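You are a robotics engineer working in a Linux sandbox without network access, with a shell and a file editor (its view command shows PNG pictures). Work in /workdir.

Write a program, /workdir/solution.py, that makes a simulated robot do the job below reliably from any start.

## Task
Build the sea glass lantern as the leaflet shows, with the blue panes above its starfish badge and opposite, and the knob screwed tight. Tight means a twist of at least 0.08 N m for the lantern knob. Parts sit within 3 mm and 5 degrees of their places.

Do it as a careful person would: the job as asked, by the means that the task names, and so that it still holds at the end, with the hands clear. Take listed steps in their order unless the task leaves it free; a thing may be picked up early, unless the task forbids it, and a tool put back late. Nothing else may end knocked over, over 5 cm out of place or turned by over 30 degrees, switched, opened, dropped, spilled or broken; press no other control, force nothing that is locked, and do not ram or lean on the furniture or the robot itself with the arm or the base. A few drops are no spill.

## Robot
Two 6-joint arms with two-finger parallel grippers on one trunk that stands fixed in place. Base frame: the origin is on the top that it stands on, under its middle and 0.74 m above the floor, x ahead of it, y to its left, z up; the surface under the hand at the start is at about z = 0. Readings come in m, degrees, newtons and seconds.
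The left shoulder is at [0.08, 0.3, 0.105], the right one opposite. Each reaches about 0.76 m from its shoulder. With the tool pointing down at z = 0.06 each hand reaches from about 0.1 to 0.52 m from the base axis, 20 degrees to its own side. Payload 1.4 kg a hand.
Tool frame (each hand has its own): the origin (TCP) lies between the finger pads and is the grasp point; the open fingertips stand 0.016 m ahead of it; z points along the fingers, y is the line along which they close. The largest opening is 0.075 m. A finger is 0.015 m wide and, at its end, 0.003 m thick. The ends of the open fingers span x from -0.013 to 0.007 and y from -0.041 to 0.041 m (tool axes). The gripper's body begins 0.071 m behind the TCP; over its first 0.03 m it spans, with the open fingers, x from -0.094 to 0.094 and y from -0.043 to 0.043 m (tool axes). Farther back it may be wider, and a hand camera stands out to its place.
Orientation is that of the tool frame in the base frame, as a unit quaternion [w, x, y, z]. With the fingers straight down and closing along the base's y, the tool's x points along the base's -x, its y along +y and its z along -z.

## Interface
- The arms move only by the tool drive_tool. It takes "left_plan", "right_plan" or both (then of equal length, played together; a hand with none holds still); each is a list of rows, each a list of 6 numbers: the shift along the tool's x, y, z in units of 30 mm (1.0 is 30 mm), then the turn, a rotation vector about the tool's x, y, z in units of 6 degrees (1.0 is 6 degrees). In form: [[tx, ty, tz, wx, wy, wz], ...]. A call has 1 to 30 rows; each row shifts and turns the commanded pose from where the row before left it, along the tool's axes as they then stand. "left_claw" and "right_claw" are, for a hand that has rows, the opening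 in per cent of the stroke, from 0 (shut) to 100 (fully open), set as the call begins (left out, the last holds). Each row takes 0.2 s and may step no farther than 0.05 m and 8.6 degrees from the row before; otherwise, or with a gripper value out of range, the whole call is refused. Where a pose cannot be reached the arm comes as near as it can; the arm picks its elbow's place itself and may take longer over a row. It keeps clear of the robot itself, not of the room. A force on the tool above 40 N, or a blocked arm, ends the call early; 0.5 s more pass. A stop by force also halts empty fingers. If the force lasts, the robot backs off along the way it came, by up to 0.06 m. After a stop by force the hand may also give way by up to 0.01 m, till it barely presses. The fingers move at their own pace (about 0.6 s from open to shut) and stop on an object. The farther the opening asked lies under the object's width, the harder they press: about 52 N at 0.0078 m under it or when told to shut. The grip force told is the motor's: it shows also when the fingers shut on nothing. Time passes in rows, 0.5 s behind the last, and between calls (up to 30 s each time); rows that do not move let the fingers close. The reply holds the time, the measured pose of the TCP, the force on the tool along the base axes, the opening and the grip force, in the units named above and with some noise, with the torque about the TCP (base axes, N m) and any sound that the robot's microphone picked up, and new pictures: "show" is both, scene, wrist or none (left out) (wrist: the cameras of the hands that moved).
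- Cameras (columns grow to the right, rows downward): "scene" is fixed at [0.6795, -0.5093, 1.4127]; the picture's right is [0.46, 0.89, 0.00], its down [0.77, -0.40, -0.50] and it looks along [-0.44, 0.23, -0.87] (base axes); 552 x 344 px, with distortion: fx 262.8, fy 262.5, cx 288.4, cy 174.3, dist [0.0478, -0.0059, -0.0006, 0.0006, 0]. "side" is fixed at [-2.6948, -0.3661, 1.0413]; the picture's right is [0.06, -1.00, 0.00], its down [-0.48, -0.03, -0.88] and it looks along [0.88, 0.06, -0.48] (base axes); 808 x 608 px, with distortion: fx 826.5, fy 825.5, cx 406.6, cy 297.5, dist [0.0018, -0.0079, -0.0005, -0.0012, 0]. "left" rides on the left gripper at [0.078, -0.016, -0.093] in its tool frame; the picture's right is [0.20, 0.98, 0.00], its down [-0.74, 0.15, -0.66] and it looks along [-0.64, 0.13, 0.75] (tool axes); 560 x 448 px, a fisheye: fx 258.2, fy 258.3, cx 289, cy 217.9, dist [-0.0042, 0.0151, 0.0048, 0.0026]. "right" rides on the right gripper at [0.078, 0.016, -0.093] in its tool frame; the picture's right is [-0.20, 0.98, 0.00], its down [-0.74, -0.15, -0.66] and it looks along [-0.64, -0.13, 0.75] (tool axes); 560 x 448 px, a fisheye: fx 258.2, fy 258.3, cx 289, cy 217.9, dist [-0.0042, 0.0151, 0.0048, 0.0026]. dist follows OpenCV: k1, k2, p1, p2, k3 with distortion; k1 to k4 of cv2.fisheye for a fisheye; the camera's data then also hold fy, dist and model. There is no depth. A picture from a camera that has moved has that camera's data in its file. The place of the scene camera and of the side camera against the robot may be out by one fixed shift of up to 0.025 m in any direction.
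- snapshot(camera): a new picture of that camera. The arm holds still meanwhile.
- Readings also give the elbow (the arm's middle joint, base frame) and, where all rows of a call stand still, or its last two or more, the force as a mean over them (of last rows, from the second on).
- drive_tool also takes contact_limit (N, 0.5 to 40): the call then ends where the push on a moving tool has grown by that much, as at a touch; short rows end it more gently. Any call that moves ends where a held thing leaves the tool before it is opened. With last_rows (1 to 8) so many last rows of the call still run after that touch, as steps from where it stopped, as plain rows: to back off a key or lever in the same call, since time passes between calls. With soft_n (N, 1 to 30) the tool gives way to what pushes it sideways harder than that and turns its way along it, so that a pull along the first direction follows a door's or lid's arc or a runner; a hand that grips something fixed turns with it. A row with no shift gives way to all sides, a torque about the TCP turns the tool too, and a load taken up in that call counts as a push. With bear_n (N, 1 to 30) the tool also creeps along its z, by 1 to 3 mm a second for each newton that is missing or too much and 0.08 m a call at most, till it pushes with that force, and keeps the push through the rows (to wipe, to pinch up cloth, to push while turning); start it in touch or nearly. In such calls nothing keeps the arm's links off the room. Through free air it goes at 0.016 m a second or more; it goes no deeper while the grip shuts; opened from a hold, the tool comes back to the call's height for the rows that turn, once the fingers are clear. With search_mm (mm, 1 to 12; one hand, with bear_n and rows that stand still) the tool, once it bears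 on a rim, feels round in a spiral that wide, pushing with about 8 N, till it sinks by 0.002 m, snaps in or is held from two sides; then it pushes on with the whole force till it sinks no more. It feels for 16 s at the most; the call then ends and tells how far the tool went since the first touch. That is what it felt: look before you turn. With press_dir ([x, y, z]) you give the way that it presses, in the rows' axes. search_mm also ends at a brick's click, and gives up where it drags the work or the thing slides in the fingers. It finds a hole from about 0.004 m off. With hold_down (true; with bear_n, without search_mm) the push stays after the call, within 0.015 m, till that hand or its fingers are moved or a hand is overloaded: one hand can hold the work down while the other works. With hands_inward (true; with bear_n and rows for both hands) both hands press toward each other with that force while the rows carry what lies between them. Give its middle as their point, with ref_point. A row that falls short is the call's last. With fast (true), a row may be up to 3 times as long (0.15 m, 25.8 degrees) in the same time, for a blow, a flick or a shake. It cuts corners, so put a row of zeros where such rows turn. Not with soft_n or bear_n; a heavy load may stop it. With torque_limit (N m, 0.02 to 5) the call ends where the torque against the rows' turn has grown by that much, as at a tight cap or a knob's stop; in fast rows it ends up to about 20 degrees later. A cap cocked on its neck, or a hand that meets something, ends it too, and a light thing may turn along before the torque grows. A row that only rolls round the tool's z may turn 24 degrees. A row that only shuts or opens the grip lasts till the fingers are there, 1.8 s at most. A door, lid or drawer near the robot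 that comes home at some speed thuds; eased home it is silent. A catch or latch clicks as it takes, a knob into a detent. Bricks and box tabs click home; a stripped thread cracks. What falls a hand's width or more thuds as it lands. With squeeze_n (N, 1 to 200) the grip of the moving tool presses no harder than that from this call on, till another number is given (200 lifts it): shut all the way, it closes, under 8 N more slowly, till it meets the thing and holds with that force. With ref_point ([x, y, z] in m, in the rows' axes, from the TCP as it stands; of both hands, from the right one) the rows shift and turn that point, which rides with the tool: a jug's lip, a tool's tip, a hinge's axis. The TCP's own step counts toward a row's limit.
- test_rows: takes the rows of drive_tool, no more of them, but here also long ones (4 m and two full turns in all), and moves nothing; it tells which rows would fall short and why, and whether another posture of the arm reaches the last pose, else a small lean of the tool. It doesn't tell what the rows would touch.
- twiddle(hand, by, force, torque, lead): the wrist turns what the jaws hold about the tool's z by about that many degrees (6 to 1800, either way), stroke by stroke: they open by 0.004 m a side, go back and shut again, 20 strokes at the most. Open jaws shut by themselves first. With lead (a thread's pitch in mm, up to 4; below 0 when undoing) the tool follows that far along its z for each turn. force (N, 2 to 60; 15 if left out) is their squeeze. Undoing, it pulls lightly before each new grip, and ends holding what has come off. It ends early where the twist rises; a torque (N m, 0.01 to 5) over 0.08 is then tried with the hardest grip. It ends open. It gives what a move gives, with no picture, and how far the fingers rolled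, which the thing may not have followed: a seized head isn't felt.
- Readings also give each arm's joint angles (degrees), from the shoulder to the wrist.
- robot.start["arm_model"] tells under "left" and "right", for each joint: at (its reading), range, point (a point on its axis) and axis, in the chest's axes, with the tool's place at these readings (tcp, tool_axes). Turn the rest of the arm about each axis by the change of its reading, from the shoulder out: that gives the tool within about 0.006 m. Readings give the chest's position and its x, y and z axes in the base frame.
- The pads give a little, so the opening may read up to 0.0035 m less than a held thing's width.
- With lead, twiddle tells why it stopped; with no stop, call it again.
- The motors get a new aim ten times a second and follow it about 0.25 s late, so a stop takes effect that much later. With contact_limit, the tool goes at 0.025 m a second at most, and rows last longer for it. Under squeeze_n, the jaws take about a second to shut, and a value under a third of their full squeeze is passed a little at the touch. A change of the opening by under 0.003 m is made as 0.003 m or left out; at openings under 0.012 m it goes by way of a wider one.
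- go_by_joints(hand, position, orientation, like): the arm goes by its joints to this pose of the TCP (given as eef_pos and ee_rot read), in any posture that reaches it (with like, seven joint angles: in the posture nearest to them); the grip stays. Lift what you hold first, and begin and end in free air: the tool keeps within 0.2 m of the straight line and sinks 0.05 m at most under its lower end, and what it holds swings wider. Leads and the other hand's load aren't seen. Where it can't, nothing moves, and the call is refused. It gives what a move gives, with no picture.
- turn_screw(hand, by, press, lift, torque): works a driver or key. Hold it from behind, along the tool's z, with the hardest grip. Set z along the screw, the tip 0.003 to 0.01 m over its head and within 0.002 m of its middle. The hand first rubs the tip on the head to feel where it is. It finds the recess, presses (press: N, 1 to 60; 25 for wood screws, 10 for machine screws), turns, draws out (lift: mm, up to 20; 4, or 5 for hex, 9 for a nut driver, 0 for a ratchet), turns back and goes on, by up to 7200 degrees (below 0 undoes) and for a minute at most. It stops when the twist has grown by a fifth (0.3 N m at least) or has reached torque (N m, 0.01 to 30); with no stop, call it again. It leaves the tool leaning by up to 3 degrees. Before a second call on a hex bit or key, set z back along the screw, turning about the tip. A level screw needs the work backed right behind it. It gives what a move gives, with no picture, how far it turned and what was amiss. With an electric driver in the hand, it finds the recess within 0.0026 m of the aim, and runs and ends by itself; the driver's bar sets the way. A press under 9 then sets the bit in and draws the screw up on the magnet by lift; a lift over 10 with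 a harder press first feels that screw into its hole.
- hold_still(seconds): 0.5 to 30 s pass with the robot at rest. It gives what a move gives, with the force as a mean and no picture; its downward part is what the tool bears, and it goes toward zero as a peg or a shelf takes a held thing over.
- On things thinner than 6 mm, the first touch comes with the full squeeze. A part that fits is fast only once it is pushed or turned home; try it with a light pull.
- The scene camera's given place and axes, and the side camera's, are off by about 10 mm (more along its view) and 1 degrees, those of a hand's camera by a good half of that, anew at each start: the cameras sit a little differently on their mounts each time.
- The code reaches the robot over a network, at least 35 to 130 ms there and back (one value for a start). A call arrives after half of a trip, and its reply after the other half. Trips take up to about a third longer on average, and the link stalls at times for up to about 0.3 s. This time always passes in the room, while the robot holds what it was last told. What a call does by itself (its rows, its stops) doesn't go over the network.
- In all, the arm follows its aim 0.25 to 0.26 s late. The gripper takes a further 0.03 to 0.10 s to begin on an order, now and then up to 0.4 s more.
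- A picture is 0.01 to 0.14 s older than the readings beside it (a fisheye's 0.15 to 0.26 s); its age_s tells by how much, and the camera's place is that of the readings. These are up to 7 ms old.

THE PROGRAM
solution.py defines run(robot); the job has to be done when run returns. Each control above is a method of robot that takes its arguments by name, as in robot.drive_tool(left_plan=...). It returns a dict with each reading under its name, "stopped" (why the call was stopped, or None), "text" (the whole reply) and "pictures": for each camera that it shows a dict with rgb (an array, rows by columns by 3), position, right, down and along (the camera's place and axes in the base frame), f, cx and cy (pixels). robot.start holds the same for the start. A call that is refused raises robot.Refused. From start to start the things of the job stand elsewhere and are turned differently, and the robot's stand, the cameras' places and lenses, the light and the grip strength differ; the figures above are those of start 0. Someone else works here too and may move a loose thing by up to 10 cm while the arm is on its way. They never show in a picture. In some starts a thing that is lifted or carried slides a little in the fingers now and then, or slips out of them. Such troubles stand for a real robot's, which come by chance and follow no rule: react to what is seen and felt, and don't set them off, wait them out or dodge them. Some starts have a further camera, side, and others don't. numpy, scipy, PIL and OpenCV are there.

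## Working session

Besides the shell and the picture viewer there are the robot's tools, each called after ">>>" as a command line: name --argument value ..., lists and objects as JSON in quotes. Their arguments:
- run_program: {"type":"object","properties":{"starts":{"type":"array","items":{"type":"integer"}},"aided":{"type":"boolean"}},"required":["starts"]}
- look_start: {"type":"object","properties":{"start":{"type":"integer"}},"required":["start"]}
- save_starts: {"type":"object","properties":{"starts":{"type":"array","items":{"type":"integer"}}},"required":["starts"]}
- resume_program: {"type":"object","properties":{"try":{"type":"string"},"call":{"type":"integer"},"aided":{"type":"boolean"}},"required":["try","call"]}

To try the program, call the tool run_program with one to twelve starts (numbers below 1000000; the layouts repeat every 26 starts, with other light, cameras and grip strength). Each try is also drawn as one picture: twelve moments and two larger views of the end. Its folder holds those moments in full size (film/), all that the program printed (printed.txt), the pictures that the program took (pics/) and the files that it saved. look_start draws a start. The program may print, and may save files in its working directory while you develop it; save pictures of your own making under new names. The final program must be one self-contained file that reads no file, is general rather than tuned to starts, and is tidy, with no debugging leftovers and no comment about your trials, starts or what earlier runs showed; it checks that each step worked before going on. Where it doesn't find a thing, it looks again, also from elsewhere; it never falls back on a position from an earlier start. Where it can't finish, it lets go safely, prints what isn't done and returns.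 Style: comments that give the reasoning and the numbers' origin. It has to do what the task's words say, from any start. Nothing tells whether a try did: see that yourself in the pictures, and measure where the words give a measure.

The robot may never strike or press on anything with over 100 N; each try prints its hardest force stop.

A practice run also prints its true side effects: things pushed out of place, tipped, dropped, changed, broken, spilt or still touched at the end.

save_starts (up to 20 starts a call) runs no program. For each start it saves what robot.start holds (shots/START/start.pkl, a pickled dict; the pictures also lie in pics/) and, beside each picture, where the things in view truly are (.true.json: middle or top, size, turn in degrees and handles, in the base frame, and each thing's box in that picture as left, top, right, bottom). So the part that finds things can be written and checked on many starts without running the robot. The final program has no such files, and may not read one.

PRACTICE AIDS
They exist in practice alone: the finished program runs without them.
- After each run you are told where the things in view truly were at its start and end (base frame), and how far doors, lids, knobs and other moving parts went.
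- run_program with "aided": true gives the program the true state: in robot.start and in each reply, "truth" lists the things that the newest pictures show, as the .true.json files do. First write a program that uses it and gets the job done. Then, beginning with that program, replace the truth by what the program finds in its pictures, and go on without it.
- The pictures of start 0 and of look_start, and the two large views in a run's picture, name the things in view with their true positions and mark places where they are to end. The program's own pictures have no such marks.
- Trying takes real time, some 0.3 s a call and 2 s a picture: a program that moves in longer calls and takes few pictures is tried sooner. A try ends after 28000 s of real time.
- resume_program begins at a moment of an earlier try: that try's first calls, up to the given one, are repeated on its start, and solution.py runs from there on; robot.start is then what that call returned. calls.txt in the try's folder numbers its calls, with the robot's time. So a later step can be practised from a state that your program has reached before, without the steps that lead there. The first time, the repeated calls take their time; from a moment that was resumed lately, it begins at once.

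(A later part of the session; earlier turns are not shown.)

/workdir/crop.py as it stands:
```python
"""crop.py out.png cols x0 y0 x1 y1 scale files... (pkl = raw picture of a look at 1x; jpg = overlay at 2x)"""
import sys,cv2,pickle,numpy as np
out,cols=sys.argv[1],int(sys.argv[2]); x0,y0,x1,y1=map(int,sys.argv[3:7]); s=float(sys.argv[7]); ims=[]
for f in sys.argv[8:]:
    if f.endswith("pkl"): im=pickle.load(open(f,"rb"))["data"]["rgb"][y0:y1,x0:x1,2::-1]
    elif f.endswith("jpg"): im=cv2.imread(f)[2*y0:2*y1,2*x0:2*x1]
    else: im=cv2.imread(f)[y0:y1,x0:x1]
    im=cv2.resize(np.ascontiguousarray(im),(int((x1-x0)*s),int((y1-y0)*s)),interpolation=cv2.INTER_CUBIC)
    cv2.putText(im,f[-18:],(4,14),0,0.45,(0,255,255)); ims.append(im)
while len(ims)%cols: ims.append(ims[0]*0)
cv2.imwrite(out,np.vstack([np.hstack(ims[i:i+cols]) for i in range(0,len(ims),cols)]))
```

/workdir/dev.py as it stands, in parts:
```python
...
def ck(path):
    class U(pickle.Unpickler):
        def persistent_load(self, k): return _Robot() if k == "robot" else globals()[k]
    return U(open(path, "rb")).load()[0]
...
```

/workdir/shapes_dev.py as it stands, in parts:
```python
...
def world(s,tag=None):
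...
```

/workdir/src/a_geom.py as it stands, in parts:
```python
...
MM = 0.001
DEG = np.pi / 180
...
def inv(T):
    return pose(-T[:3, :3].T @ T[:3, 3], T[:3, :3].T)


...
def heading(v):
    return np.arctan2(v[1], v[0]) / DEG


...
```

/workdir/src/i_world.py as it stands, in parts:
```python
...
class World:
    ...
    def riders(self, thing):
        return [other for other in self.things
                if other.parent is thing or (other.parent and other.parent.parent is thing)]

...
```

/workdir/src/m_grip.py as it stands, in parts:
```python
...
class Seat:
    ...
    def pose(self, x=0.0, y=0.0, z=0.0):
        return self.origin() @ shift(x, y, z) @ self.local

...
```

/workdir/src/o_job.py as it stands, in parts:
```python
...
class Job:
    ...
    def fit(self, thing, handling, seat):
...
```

```bash
cd /workdir && grep -n "ST \|=====\|TROUBLE\|TRIAL\|choose\|grip miss" runs/021_start36/log.txt | sed -n 141,215p | cut -c1-120; ls runs/021_start36 | grep -v "^L" ; cat runs/021_start36/printed.txt | tail -5 | cut -c1-600
```

```text
679:ST down -1 [-0.  -0.3  1.9] [-0.1  0.1 -0. ] sd [0.4 0.2 0.2]
683:ST left [0.1 0.  0.2] [ 0.  -0.1 -0.1] sd [0.6 0.3 0.3]
685:===== blue pane
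686:choose blue pane cost 9.8 tilt 50 height 56 goal 1 [ 0.   -0.    1.    0.42 -0.14  0.03]
693:grip miss [-0.34 -0.66 -1.5 ]
703:ST arrive [ -4.7  -1.  127.2] [ 4.7 -0.5  0.3] sd [0.5 0.2 0.3]
704:TRIAL [0. 0.]
707:ST hover [  0.3  -0.4 112.1] [ 2.3 -0.3  0.2] sd [0.4 0.2 0.2]
709:ST nudge 107 [ -1.4  -0.5 106.5] [ 1.1 -0.1  0.4] sd [0.5 0.3 0.4]
711:ST nudge 107 [ -0.3  -1.6 106.4] [ 1.  -0.1  0.3] sd [0.5 0.3 0.4]
713:ST nudge 107 [ -0.3  -1.5 106.4] [ 1.  -0.1  0.3] sd [0.5 0.3 0.4]
715:ST nudge 107 [  1.1   2.1 109.2] [ 1.7 -0.1  0.2] sd [0.5 0.4 0.5]
717:ST nudge 97 [-0.9 -0.7 95.7] [-0.8  0.2  0.4] sd [0.6 0.5 0.6]
719:ST nudge 97 [ 0.7 -0.7 96.8] [-0.6  0.2  0.2] sd [0.6 0.5 0.6]
721:ST nudge 97 [-0.3 -1.  97. ] [-0.7  0.2  0.3] sd [0.6 0.5 0.6]
723:ST nudge 97 [-0.3 -0.9 96.9] [-0.7  0.2  0.3] sd [0.6 0.5 0.6]
725:ST nudge 93 [-0.4 -0.  94.4] [-1.1  0.2  0.3] sd [0.6 0.5 0.6]
727:ST nudge 89 [ 0.4  1.1 88.6] [-2.   0.4  0.2] sd [0.6 0.6 0.7]
730:ST down 70 [ 0.6 -0.7 67.8] [-0.6  0.  -0.2] sd [0.4 0.1 0.2]
733:ST down 29 [ 0.4  0.7 29.2] [-0.3  0.1 -0.1] sd [0.4 0.1 0.2]
737:ST left [ 0. -0.  0.] [ 0.  0. -0.] sd [1.  1.  0.8]
745:===== blue pane
746:choose blue pane cost 3.9 tilt 45 height 76 goal 1 [ 0.   -0.    1.    0.36 -0.21  0.03]
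753:grip miss [ 0.26 -0.15  0.19]
762:ST arrive [ -4.4  -0.7 123.7] [ 5.8 -0.5  0.5] sd [0.3 0.2 0.4]
763:TRIAL [0. 0.]
766:ST hover [ -0.8   0.1 112.4] [ 3.5 -0.4  0. ] sd [0.3 0.2 0.3]
768:ST nudge 107 [  0.2  -0.8 106.4] [ 2.4 -0.2 -0.2] sd [0.3 0.3 0.4]
770:ST nudge 107 [ -0.2   1.4 106.9] [ 2.4 -0.3 -0. ] sd [0.3 0.3 0.5]
772:ST nudge 107 [  0.3  -0.3 106.3] [ 2.3 -0.2 -0.2] sd [0.4 0.3 0.5]
774:ST nudge 97 [-0.8 -1.2 97.4] [ 0.6  0.2 -0. ] sd [0.4 0.4 0.5]
776:ST nudge 97 [-0.  -0.5 97. ] [ 0.5  0.2 -0.1] sd [0.4 0.4 0.6]
778:ST nudge 93 [ 0.5  0.9 93.3] [-0.2  0.4 -0.1] sd [0.4 0.5 0.6]
780:ST nudge 89 [-1.   0.1 88.9] [-1.1  0.5  0.1] sd [0.4 0.5 0.6]
783:ST down 70 [-0.1 -0.8 68.9] [-0.5  0.3 -0.1] sd [0.2 0.1 0.3]
786:ST down -1 [ 0.  -0.6  0. ] [-0.2 -0.1 -0. ] sd [0.2 0.1 0.3]
790:ST left [-0.1 -0.  -0.3] [0.4 0.1 0.3] sd [1.  1.  0.8]
792:===== green pane
793:choose green pane cost 1.3 tilt 30 height 87 goal 1 [ 0.   -0.    1.    0.42 -0.21  0.03]
801:grip miss [-1.47  0.59 -0.55]
809:ST arrive [ -0.7  -4.3 120.4] [ 3.6 -2.9  0. ] sd [0.5 0.2 0.9]
810:TRIAL [0. 0.]
813:ST hover [ -0.5  -0.9 110.4] [ 2.1 -1.6 -0.1] sd [0.4 0.2 0.8]
815:ST nudge 107 [  0.6   0.7 108.5] [ 1.8 -1.4 -0. ] sd [0.4 0.2 0.8]
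817:ST nudge 107 [ -1.   -0.6 105.5] [ 1.4 -1.1  0. ] sd [0.4 0.3 0.8]
819:ST nudge 107 [  1.5   1.8 107.8] [ 1.8 -1.4 -0. ] sd [0.5 0.4 0.9]
821:ST nudge 107 [ -0.6  -0.4 106.1] [ 1.4 -1.2  0.1] sd [0.5 0.4 0.9]
823:ST nudge 97 [-0.2 -0.8 97.5] [ 0.3 -0.4 -0. ] sd [0.6 0.4 0.9]
825:ST nudge 97 [ 1.4  2.1 98.9] [ 0.6 -0.6  0. ] sd [0.6 0.5 1. ]
827:ST nudge 97 [-0.8 -1.4 95.6] [ 0.1 -0.2 -0. ] sd [0.6 0.5 1. ]
829:ST nudge 97 [ 0.3  1.1 98.3] [ 0.4 -0.5  0.1] sd [0.6 0.5 1. ]
831:ST nudge 93 [-1.5 -1.7 92.4] [-0.4  0.1  0.1] sd [0.7 0.6 1. ]
833:ST nudge 89 [ 0.1 -0.5 89.2] [-0.7  0.4 -0. ] sd [0.7 0.6 1. ]
836:ST down 70 [-1.3 -1.2 68.7] [-0.7  0.2  0.1] sd [0.4 0.2 0.7]
839:ST down -1 [-0.4  0.1  6.9] [ 0.1 -0.3  0.1] sd [0.4 0.2 0.7]
843:ST left [ 0.2 -0.1  0.2] [-0.1  0.6  0.2] sd [1.  1.  0.8]
845:===== green pane
846:choose green pane cost 1.1 tilt 25 height 87 goal 1 [ 0.   -0.    1.    0.36 -0.14  0.03]
853:grip miss [ 0.37 -0.93  0.3 ]
861:ST arrive [ -1.9  -2.2 122.3] [ 4.4 -1.8  0.5] sd [0.3 0.2 0.5]
862:TRIAL [0. 0.]
865:ST hover [ -1.2  -0.5 110.7] [ 2.6 -1.   0.1] sd [0.3 0.2 0.5]
867:ST nudge 107 [  0.4   0.9 108.3] [ 2.2 -1.   0.1] sd [0.3 0.2 0.6]
869:ST nudge 107 [  0.2  -0.7 106.2] [ 1.8 -0.8  0. ] sd [0.4 0.3 0.6]
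871:ST nudge 97 [-0.1 -0.7 97.8] [ 0.4 -0.4  0.1] sd [0.4 0.3 0.7]
873:ST nudge 97 [ 0.6  2.1 98. ] [ 0.5 -0.4  0.1] sd [0.5 0.4 0.7]
875:ST nudge 97 [-0.6 -1.1 95.9] [ 0.1 -0.3  0.1] sd [0.5 0.4 0.7]
877:ST nudge 97 [ 0.1  0.2 96.9] [ 0.3 -0.3  0.1] sd [0.5 0.4 0.7]
879:ST nudge 93 [ 0.4 -0.3 93.7] [-0.2 -0.1 -0.1] sd [0.5 0.4 0.8]
881:ST nudge 89 [ 0.2  0.4 87.6] [-1.3  0.3  0. ] sd [0.6 0.5 0.8]
884:ST down 70 [-0.2 -1.9 67.8] [-0.4 -0.1 -0.2] sd [0.3 0.2 0.5]
887:ST down -1 [ 0.1  0.1 -0.2] [ 0.  -0.2 -0.2] sd [0.3 0.1 0.5]
891:ST left [0.1 0.  0. ] [0.  0.2 0. ] sd [1.  1.  0.8]
893:===== top frame
894:choose top frame cost 1.7 tilt -15 height 20 goal 1 [ 0.   -0.    1.    0.39 -0.17  0.13]
calls.txt
ck_1.pkl
ck_10.pkl
ck_2.pkl
ck_3.pkl
ck_4.pkl
ck_5.pkl
ck_6.pkl
ck_7.pkl
ck_8.pkl
ck_9.pkl
film
film.png
log.txt
pics
printed.txt
solution.py
state.txt
trail.txt
wide.txt
not done: the base is not to be seen
```

```bash
cd /workdir && cat src/g_fit.py; sed -n 1,110p src/d_parts.py
```

```text
# ----------------------------------------------------------------------------------------------
# Fitting a shape's edges to a picture.
# ----------------------------------------------------------------------------------------------

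class Outline:
    """The edge points of a shape that a picture shows, with the shape at pose T in the camera's
    axes and `others` (shape, pose) standing in the way."""

    def __init__(self, picture, shape, T, others):
        eye = inv(T)[:3, 3]
        points, tangents, dark, line = shape.edges(eye)
        X = apply(T, points)
        keep = np.flatnonzero(picture.at(picture.valid, picture.project(X)))
        keep = keep[shape.shows(eye, points[keep], line[keep])]
        for other, place in others:
            if len(keep):
                back = inv(place)
                keep = keep[~other.hides(back[:3, 3], apply(back, X[keep]), 0.4 * MM)]
        pixels = picture.project(X[keep])
        # Pixels per metre along each of the shape's axes.
        slope = np.stack([picture.project(X[keep] + 1e-6 * T[:3, k]) - pixels
                          for k in range(3)], 2) / 1e-6
        along = (slope @ tangents[keep, :, None])[..., 0]
        scale = picture.focal[0] / np.linalg.norm(X[keep], axis=1)
        sideways = np.linalg.norm(along, axis=1) > 0.3 * scale      # not seen end on
        keep, slope, along = keep[sideways], slope[sideways], unit(along[sideways])
        self.points, self.tangents, self.line = points[keep], tangents[keep], line[keep]
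        self.pixels, self.normals = pixels[sideways], np.c_[-along[:, 1], along[:, 0]]
        across = (self.normals[:, None] @ slope)[:, 0]
        self.dark = np.sign((across * dark[keep]).sum(1))
        self.slope = np.c_[across, np.cross(self.points, across)]     # pixels per twist
        # The points of one edge share their errors, so a long edge counts as a few points.
        self.weight = (3 / np.maximum(np.bincount(self.line)[self.line], 3)) ** 0.7
        # Two edges side by side blur into one, which lies at neither's place.
        apart = self.pixels[:, None] - self.pixels
        self.crowded = ((self.line[:, None] != self.line)
                        & (np.abs(self.normals @ self.normals.T) > 0.95)
                        & (np.abs(apart @ self.normals[..., None])[..., 0] < 3)
                        & (np.abs(apart @ along[..., None])[..., 0] < 7)).any(1)
        self.blur = np.hypot(np.where(self.crowded, 1.1, 0.5), 0.2 * MM * scale[sideways])


def align(A, peaks, strength, weight, blur, starts, rounds):
    """Finds the step u, a priori normal with unit spread, that brings the edge points (moved by
    A @ u pixels) onto peaks. All starts are drawn toward their nearest peaks, each round with
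    less added blur and fewer starts left."""
    u = starts
    for extra, count in rounds:
        width = np.hypot(blur, extra).astype(np.float32)
        miss = (peaks - (u @ A.T).astype(np.float32)[..., None]) / width[:, None]
        like = strength * np.exp(-0.5 * np.minimum(miss * miss, 50))
        score = np.log(1 + like.max(2) / 0.1) @ weight - 0.5 * (u * u).sum(1)
        best = np.argsort(-score)[:count]
        like = like[best]
        total = like.sum(2) + 1e-12
        aim = (like * peaks).sum(2) / total
        w = weight * total / (total + 0.1) * np.minimum(total * 3, 1) / width ** 2
        info = (A.T * w[:, None]) @ A
        pull = (w * aim) @ A
        u = np.linalg.solve(info + np.eye(6), pull[..., None])[..., 0]
    return u[0], score[best[0]], w[0], aim[0], total[0]


class Fit:
    """The pose near `expected` (covariance cov) at which the shape's edges match the picture.
    match: the share of edge points found; score: the evidence for this pose."""

    def __init__(self, picture, shape, expected, cov, others):
        values, vectors = np.linalg.eigh(cov)
        root = vectors * np.sqrt(np.maximum(values, 0))
        random = np.random.default_rng(0)
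        self.shape, self.pose = shape, expected
        self.match = self.score = self.seen = 0.0
        u, share, last = np.zeros(6), 1.0, False
        while True:
            outline = Outline(picture, shape, self.pose, others)
            if len(outline.pixels) < 6:
                return
            A = outline.slope @ root
            doubt = share * np.percentile(np.linalg.norm(A, axis=1), 80)        # pixels
            peaks, strength = picture.peaks(outline.pixels, outline.normals, outline.dark,
                                            int(np.clip(3 * doubt + 2, 4, 30)))
            starts = u + share * 1.3 * random.normal(size=(int(min(100 * doubt, 700)) + 1, 6))
            starts[0] = u
            rounds = [(doubt / 2, 40), (doubt / 3, 30), (doubt / 5, 15), (doubt / 8, 8),
                      (doubt / 16, 3), (doubt / 16, 1)]
            u, score, w, aim, found = align(A, peaks + (A @ u).astype(np.float32)[:, None], strength,
                                            outline.weight, outline.blur, starts, rounds)
            self.pose = expected @ from_twist(root @ u)
            if last:
                break
            last = doubt < 4
            share *= 0 if last else 0.3
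        self.outline, self.step, self.score = outline, root @ u, score
        self.misses = np.where(found > 0.02, aim - A @ u, np.nan)
        self.seen = outline.weight.sum()
        self.match = np.minimum(found * 3, 1) @ outline.weight / self.seen
        self.info = (outline.slope.T * w) @ outline.slope
        self.pull = (w * aim) @ outline.slope

    def teach(self, belief, gain):
        """Passes the fit on, allowing for faults of the shape, the lens and the linear model."""
        floor = spread(0.12 * self.shape.rough + 0.03 * np.linalg.norm(self.step[:3]) / MM,
                       0.08 * self.shape.rough + 0.03 * np.linalg.norm(self.step[3:]) / DEG)
        soften = np.linalg.inv(np.eye(6) + self.info @ floor)
        belief.learn(gain, soften @ self.info, soften @ self.pull)


# ----------------------------------------------------------------------------------------------
# The kit's parts and the hand, in mm as measured in close pictures. Each part's origin is the
# middle of its underside.
# ----------------------------------------------------------------------------------------------

STROKE = 75 * MM    # the fingers' largest opening
PITCH = 48          # of the posts, from the lantern's middle
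DECK = 32           # the base's top
CAP = 51            # the top of the roof's cap, on which the knob comes to sit
BOARD = 8           # the boards' thickness
SLOTS = (-84, -28, 28, 84)
POST_RACKS = [((75, 114), (-104, 104), 24)]
PANE_RACKS = [((-105, -45), (y - 6, y + 6), 22) for y in SLOTS]
POST_SEATS = [shift(96 * MM, y * MM, BOARD * MM) for y in SLOTS]
PANE_SEATS = [shift(-74.5 * MM, y * MM, BOARD * MM) for y in SLOTS]


def base_shape():
    s = Shape("slate")
    s.block((-75, 75), (-75, 75), (0, 13))
    s.paint = "pale"
    s.block((-68, 68), (-68, 68), (13, DECK))
    s.paint = "brass"
    s.tube(26, 28.7, (DECK, 38))
    s.square(75, 13, 20)
    s.square(75, 0, 10)
    s.square(68, DECK, 24)
    s.square(68, 13, 14, dark=-1)
    for x, y in CORNERS:
        s.square(9.15, DECK, 4, (x * PITCH, y * PITCH), dark=1)
    s.circle(26, 38, 24)
    s.circle(28.7, 38, 24)
    s.circle(26, DECK, 24, dark=-1)
    s.circle(28.7, DECK, 24, dark=1)
    return s.finish()


def board_shape(racks, load=None, seats=()):
    s = Shape("wood", 360, rough=4)
    s.block((-130, 130), (-120, 120), (0, BOARD))
    s.rectangle((-130, 130), (-120, 120), BOARD)
    s.rectangle((-130, 130), (-120, 120), 0)
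    for x, y, top in racks:
        s.block(x, y, (BOARD, top))
        s.rectangle(x, y, top)
    for seat in seats:
        s.include(load, seat)
    return s.finish()


def post_shape():
    s = Shape("cream", 90, (0, 90))
    s.block((-9, 9), (-9, 9), (0, 112.4))
    s.drum((4, 112.4), (4, 116), (1.5, 122.5))
    s.uprights(9, (0, 112.4), 16)
    for k in range(4):
        out, side = rot(EZ * k * np.pi / 2)[:, :2].T
        s.edge(9 * out - 9 * side, 9 * out + 9 * side, 4)
        s.edge(9 * out - 2.2 * side + 18.4 * EZ, 9 * out + 2.2 * side + 18.4 * EZ, 2, dark=EZ)
        for e in (-1, 1):
            groove = 9 * out + 2.2 * e * side
            s.edge(groove + 18 * EZ, groove + 104 * EZ, 12, dark=-e * side)
            s.edge(9 * out + 4 * e * side + 112.4 * EZ, 9 * (out + e * side) + 112.4 * EZ, 2)
    s.mantle((4, 112.4), (4, 117), 3)
    return s.finish()


def pane_shape(colour):
    s = Shape(colour, 180, (0, 90))
    s.block((-42.5, 42.5), (-2, 2), (0, 94))
    for y in (-2, 2):
        for z in (0, 94):
            s.edge((-42.5, y, z), (42.5, y, z), 14)
        for x in (-42.5, 42.5):
            s.edge((x, y, 0), (x, y, 94), 14)
    # The hand's camera sees a held pane edge on, and then only its corners tell where it ends.
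    for x, z in ((-42.5, 0), (42.5, 0), (-42.5, 94), (42.5, 94)):
        s.edge((x, -2, z), (x, 2, z), 3)
    return s.finish()


def frame_shape():
    s = Shape()
    for e in (-1, 1):
        s.block((-60, 60), (36 * e, 60 * e), (0, 10))
        s.block((36 * e, 60 * e), (-36, 36), (0, 10))
    for z in (0, 10):
        s.square(60, z, 18)
        s.square(36, z, 12)
    s.uprights(60, (0, 10), 2)
    for x, y in CORNERS:
        s.square(4.6, 10, 2, (x * PITCH, y * PITCH), dark=1)
    return s.finish()


def roof_shape():
    s = Shape("teal")
    s.solid([(x * r, y * r, z) for x, y in CORNERS for r, z in ((64, 8), (64, 11), (19.1, 31.6))])
    s.block((-35, 35), (-35, 35), (0, 8))
    s.block((-17.9, 17.9), (-17.9, 17.9), (31.6, CAP))
    s.paint = "brass"
    s.drum((2.7, CAP), (2.7, 59.5), (1.5, 61))
    s.square(64, 11, 20)
    s.square(17.9, CAP, 8)
    s.square(17.9, 31.6, 8)
    s.uprights(17.9, (31.6, CAP), 4)
    for x, y in CORNERS:
        s.edge((64 * x, 64 * y, 11), (19.1 * x, 19.1 * y, 31.6), 10)
```

```bash
cd /workdir && sed -n '833,843p' runs/021_start36/log.txt | cut -c1-150;  sed -n '893,960p' runs/021_start36/log.txt | grep -v "rows [45] " | cut -c1-170; ls runs/021_start36/L*.jpg | tail -1
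```

```text
ST nudge 89 [ 0.1 -0.5 89.2] [-0.7  0.4 -0. ] sd [0.7 0.6 1. ]
  #328 t691 rows 8  F [5. 0. 2.] w 3.4/33 dq [ 0.1  0.3 -0.3  1.   0.1  0.1] 
   L122  base 0.86 leafl 0.79 roof 0.84 frame 0.95 board 0.77 pane 0.93 pane 1.00 pane 0.94 pane 0.41 board 1.00 post 0.86 post 0.60 post 0.80 post 0.
ST down 70 [-1.3 -1.2 68.7] [-0.7  0.2  0.1] sd [0.4 0.2 0.7]
  #329 t696 rows 21  F [-1. -1. 11.] w 3.4/33 dq [-0.  -0.3 -1.1  1.7  0.1  0.1] 
   L123  base 0.84(1.0) leafl 0.71 roof 0.91(1.0) frame 0.87 board 0.86 pane 0.77 pane 0.66 board 0.94 post 0.46 post 0.60 post 0.43
ST down -1 [-0.4  0.1  6.9] [ 0.1 -0.3  0.1] sd [0.4 0.2 0.7]
  #330 t699 rows 2 right_c=29.3 F [-1. -0. -0.] w 22.5/0 dq [ 0.  -0.4 -1.2  1.8  0.1  0.1] 
  #331 t701 rows 8  F [-1.  0. -2.] w 22.5/0 dq [-0.1  0.   0.2 -0.4  0.3  0.5] 
   L124  base 0.90 leafl 0.78 roof 0.88 frame 0.94 board 0.60 pane 0.97 pane 0.81 pane 0.97 pane 0.61 board 0.93 post 0.36 post 0.67 post 0.62 post 0.
ST left [ 0.2 -0.1  0.2] [-0.1  0.6  0.2] sd [1.  1.  0.8]
===== top frame
choose top frame cost 1.7 tilt -15 height 20 goal 1 [ 0.   -0.    1.    0.39 -0.17  0.13]
  #353 t748 rows 0 sync=1 F [-2. -1. -3.] w 22.5/0 dq [ 0.1  0.3 -0.1 -0.2  0.4  0.3] 
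  #354 t753 rows 22 right_c=58.7 F [ 0. -1.  1.] w 44.3/0 dq [-0.1 -0.2  0.1 -0.5 -0.4  0.5] 
   L133  base 0.77 leafl 0.36 frame 0.98(1.3) board 0.60
   L134  base 0.78(1.8) leafl 0.89(1.0) frame 0.96 board 0.56
  #356 t756 rows 6  F [-1. -0.  1.] w 44.3/0 dq [ 0.2 -0.6  0.6 -0.2 -0.3  0.4] 
grip miss [ 0.85 -0.62 -0.35]
  #357 t758 rows 6 right_c=0 squeeze=50 F [-2. -2.  1.] w 23.1/54 dq [ 0.2 -0.1  0.1  0.1 -0.2  0.5] 
  #358 t760 rows 6  F [ 1.  3. -1.] w 23.1/54 dq [-0.1  0.2  0.  -0.3 -0.4  0.3] 
   L135  base 0.72(1.2) leafl 0.91(1.5) frame 0.99(1.3) board 0.67
in hand [-2.11  0.06  0.48  0.33  0.05 -0.4 ] opening 0.0231
  #359 t761 rows 0 sync=1 F [ 2.  3. -1.] w 23.1/54 dq [ 0.1  0.1  0.2 -0.3 -0.4  0.3] 
  #360 t768 rows 27  F [-0.  1.  1.] w 23.1/54 dq [ 0.1  0.1 -0.2  0.  -0.8  0.6] 
   L136  base 0.80(2.0) leafl 0.86 roof 0.92 frame 0.92 board 0.76 pane 0.50 board 0.82 post 0.40 candl 0.94 holde 0.77
ST arrive [-1.9 -0.6 30.7] [ 3.1 -0.3  0.2] sd [0.2 0.2 0.3]
TRIAL [0. 0.]
  #361 t770 rows 7  F [-0.  0.  1.] w 23.1/54 dq [-0.  -0.  -0.2  0.5 -0.6  0.2] 
   L137  base 0.67(1.8) leafl 0.89(1.1) roof 0.93(1.0) frame 0.92 board 0.88 post 0.33 candl 0.92 holde 0.67
ST hover [-0.4 -1.1 16.5] [ 0.7 -0.3  0.2] sd [0.2 0.2 0.3]
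  #362 t772 rows 6  F [-1. -1. -1.] w 23.1/54 dq [ 0.1 -0.2  0.2 -0.2 -0.2  0. ] 
ST nudge 12 [-0.7 -0.3 11.8] [-0.  -0.1  0.3] sd [0.2 0.2 0.4]
ST nudge 12 [-0.4 -0.7 11. ] [-0.2  0.   0.2] sd [0.2 0.3 0.4]
ST nudge 12 [-0.5  0.6 12.2] [-0.  -0.   0.3] sd [0.3 0.3 0.4]
  #365 t777 rows 6  F [-3. -1.  1.] w 23.1/54 dq [-0.  -0.1 -0.3 -0.3 -0.1  0. ] 
ST nudge 8 [ 1.6  1.3 10.1] [-0.3  0.  -0. ] sd [0.3 0.3 0.5]
  #366 t779 rows 7  F [-2. -1.  8.] w 23.1/54 dq [ 0.1 -0.4 -0.7 -0.4  0.1  0.1] 
ST nudge 4 [0.3 3.  8.8] [-0.4 -0.2  0.3] sd [0.3 0.4 0.5]
TRIAL [0. 0.]
  #367 t781 rows 7  F [ 1.  1. -2.] w 23.1/54 dq [-0.1  0.3 -0.2  0.1 -0.1 -0.6] 
   L138  base 0.92 leafl 0.91 roof 0.91 frame 0.90 pane 0.46 board 0.85 post 0.32 candl 0.85 holde 0.71
ST hover [-1.  -0.1 16.7] [1.1 0.5 0.3] sd [0.2 0.2 0.4]
  #368 t783 rows 6  F [-2. -1. -1.] w 23.1/54 dq [-0.   0.  -0.2 -0.  -0.1 -0. ] 
ST nudge 12 [-0.6 -0.1 12. ] [0.3 0.6 0.3] sd [0.3 0.3 0.4]
  #369 t784 rows 6  F [-1.  0.  3.] w 23.1/54 dq [ 0.  -0.2 -0.1 -0.1  0.3  0. ] 
ST nudge 8 [ 1.  -0.5  9.7] [-0.3  0.3  0.2] sd [0.3 0.3 0.5]
  #370 t786 rows 6  F [-3. -2.  9.] w 23.1/54 dq [-0.1 -0.5 -0.6 -0.4  0.3  0.1] 
ST nudge 4 [2.1 2.3 8.7] [-0.4 -0.1  0.3] sd [0.3 0.3 0.5]
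TRIAL [1.75 0.  ]
  #371 t788 rows 7  F [ 0.  1. -1.] w 23.1/54 dq [-0.1  0.2 -0.2  0.4  0.1 -0.6] 
   L139  base 0.98 leafl 0.90 roof 0.91 frame 0.91 pane 0.46 board 0.85 post 0.33 candl 0.94 holde 0.88
ST hover [ 1.   0.7 17.3] [1.3 0.1 0.1] sd [0.2 0.2 0.3]
  #372 t790 rows 6  F [-0.  0.  1.] w 23.1/54 dq [ 0.1 -0.2 -0.  -0.1 -0.2  0. ] 
ST nudge 12 [ 0.7 -0.5 12.1] [0.4 0.3 0.1] sd [0.2 0.2 0.4]
ST nudge 12 [ 2.8 -0.4 11.9] [ 0.4  0.3 -0.2] sd [0.3 0.3 0.4]
ST nudge 12 [ 1.6  1.1 11.9] [0.3 0.3 0.1] sd [0.3 0.3 0.5]
ST nudge 12 [ 2.  -1.2 11.9] [ 0.3  0.3 -0.1] sd [0.3 0.3 0.5]
  #376 t796 rows 6  F [-3. -2.  0.] w 23.1/54 dq [-0.  -0.2 -0.2  0.1  0.1  0.1] 
ST nudge 8 [ 1.4 -0.2 10. ] [-0.3  0.2  0.1] sd [0.3 0.4 0.5]
  #377 t798 rows 7  F [-3. -1. 10.] w 23.1/54 dq [ 0.1 -0.5 -0.6 -0.4  0.6  0.3] 
ST nudge 4 [4.  1.8 8.3] [-0.6 -0.5 -0.1] sd [0.4 0.4 0.6]
TRIAL [-1.75  0.  ]
  #378 t800 rows 7  F [3. 1. 0.] w 23.1/54 dq [ 0.1  0.3  0.   0.1  0.2 -0.3] 
   L140  base 0.90(1.3) leafl 0.94 roof 0.92 frame 0.88 board 0.92 post 0.27 candl 0.93 holde 0.55
ST hover [-1.8 -0.4 16.3] [ 1.1 -0.  -0.2] sd [0.2 0.2 0.3]
  #379 t802 rows 6  F [-3. -2. -2.] w 23.1/54 dq [-0.2 -0.1  0.1 -0.1 -0.2 -0. ] 
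ST nudge 12 [-0.8 -1.1 12.1] [ 0.4  0.2 -0.4] sd [0.2 0.2 0.4]
ST nudge 12 [-1.5  1.9 13. ] [ 0.5  0.2 -0.2] sd [0.3 0.3 0.5]
ST nudge 12 [-2.1 -0.8 11.9] [ 0.3  0.2 -0.2] sd [0.3 0.4 0.5]
runs/021_start36/L167.jpg
```

```bash
cd /workdir && python mont.py v/m.png 2 runs/021_start36/L133.jpg runs/021_start36/L138.jpg runs/021_start36/L132.jpg runs/021_start36/L124.jpg 2>&1 | tail -1; cat mont.py | head -20
```

```text
ValueError: could not convert string to float: 'runs/021_start36/L133.jpg'
import sys,cv2,numpy as np
def mont(files,out,cols=3,scale=1.0,labels=True):
    ims=[cv2.imread(f) if isinstance(f,str) else f for f in files]
    ims=[cv2.resize(i,None,fx=scale,fy=scale,interpolation=cv2.INTER_AREA if scale<1 else cv2.INTER_CUBIC) for i in ims]
    h=max(i.shape[0] for i in ims); w=max(i.shape[1] for i in ims)
    rows=(len(ims)+cols-1)//cols
    M=np.zeros((rows*h,cols*w,3),np.uint8)
    for k,i in enumerate(ims):
        y,x=k//cols*h,k%cols*w
        M[y:y+i.shape[0],x:x+i.shape[1]]=i
        if labels and isinstance(files[k],str): cv2.putText(M,files[k][-28:],(x+3,y+14),0,0.45,(0,255,255),1)
    cv2.imwrite(out,M)
if __name__=='__main__':
    mont(sys.argv[4:],sys.argv[1],int(sys.argv[2]),float(sys.argv[3]))
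```

```bash
cd /workdir && python mont.py v/m.png 2 0.7 runs/021_start36/L133.jpg runs/021_start36/L138.jpg runs/021_start36/L132.jpg runs/021_start36/L124.jpg 2>&1 | tail -1
```

```text
(no output)
```

View /workdir/v/m.png

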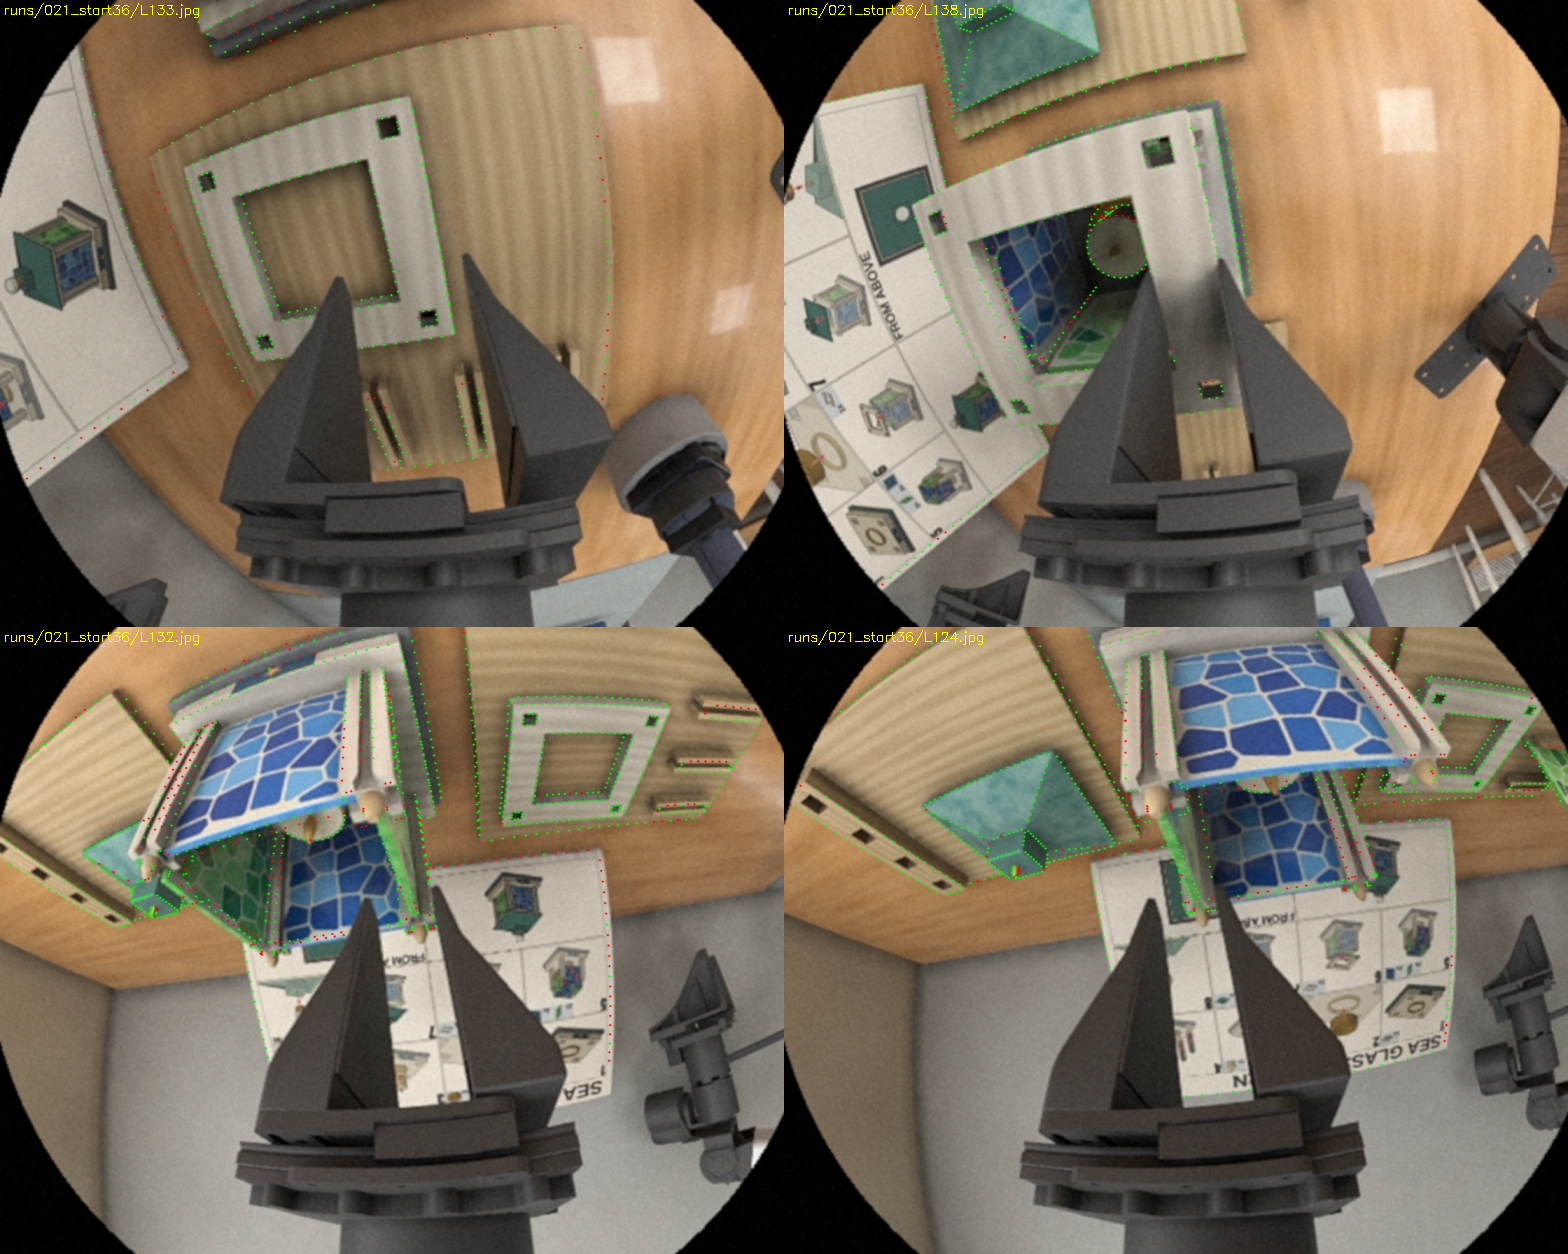

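```bash
cd /workdir && python crop.py v/m.png 1 400 0 1020 480 1.7 runs/021_start36/L124.jpg && python crop.py v/m2.png 1 150 0 770 500 1.7 runs/021_start36/L132.jpg && python mont.py v/m.png 1 1 v/m.png v/m2.png; grep -n " L1[0-3][0-9] " runs/021_start36/log.txt | wc -l; python - <<'E'
from dev import *
for k in (6,10):
  j=ck(f'runs/021_start36/ck_{k}.pkl');B=j.kit.base.pose();print(B[:3,3],heading(B[:3,0]),B[:3,2])
  for t in j.world.riders(j.kit.base):
    T=inv(B)@t.pose();print(t.name,(T[:3,3]/MM).round(1),(T[:3,2]/DEG)[:2].round(1),'%.2f %.0f'%(t.fit.match,t.fit.seen))
E
```

```text
40
[ 0.39  -0.175  0.   ] -45.490310367140275 [ 0.001 -0.001  1.   ]
post [-47.9 -48.   14.8] [-0.1 -0. ] 0.81 56
post [ 47.9 -47.9  15.1] [ 0.1 -0.2] 0.87 55
post [-48.1  47.7  14.8] [0.  0.2] 0.79 39
post [48.  48.  14.8] [0.  0.1] 0.88 34
candle [-1.7 -0.6 35.8] [ 0.8 -0.8] 0.81 23
candle holder [-0.8 -0.3 32. ] [0.1 0.1] 0.73 33
[ 0.389 -0.175  0.   ] -45.4604067060781 [ 0.001 -0.001  1.   ]
green pane [48.3  0.1 32.2] [ 0.5 -0.2] 0.53 9
blue pane [-0.  47.4 31.5] [0.  0.3] 0.64 9
green pane [-47.9   0.   32. ] [ 0.2 -0. ] 0.89 9
blue pane [ -0.5 -48.3  31.8] [ 0.6 -0.2] 0.58 10
post [-48.1 -48.   15. ] [-0.1  0. ] 0.63 58
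post [ 47.9 -47.9  15. ] [-0.  -0.2] 0.44 41
post [-48.   47.9  14.8] [-0.1  0.2] 0.73 45
post [48.2 48.1 14.8] [-0.  0.] 0.49 29
candle [-1.7 -0.6 35.8] [ 0.9 -0.8] 0.92 8
candle holder [-0.7 -0.2 32. ] [0.1 0. ] 0.00 0
```

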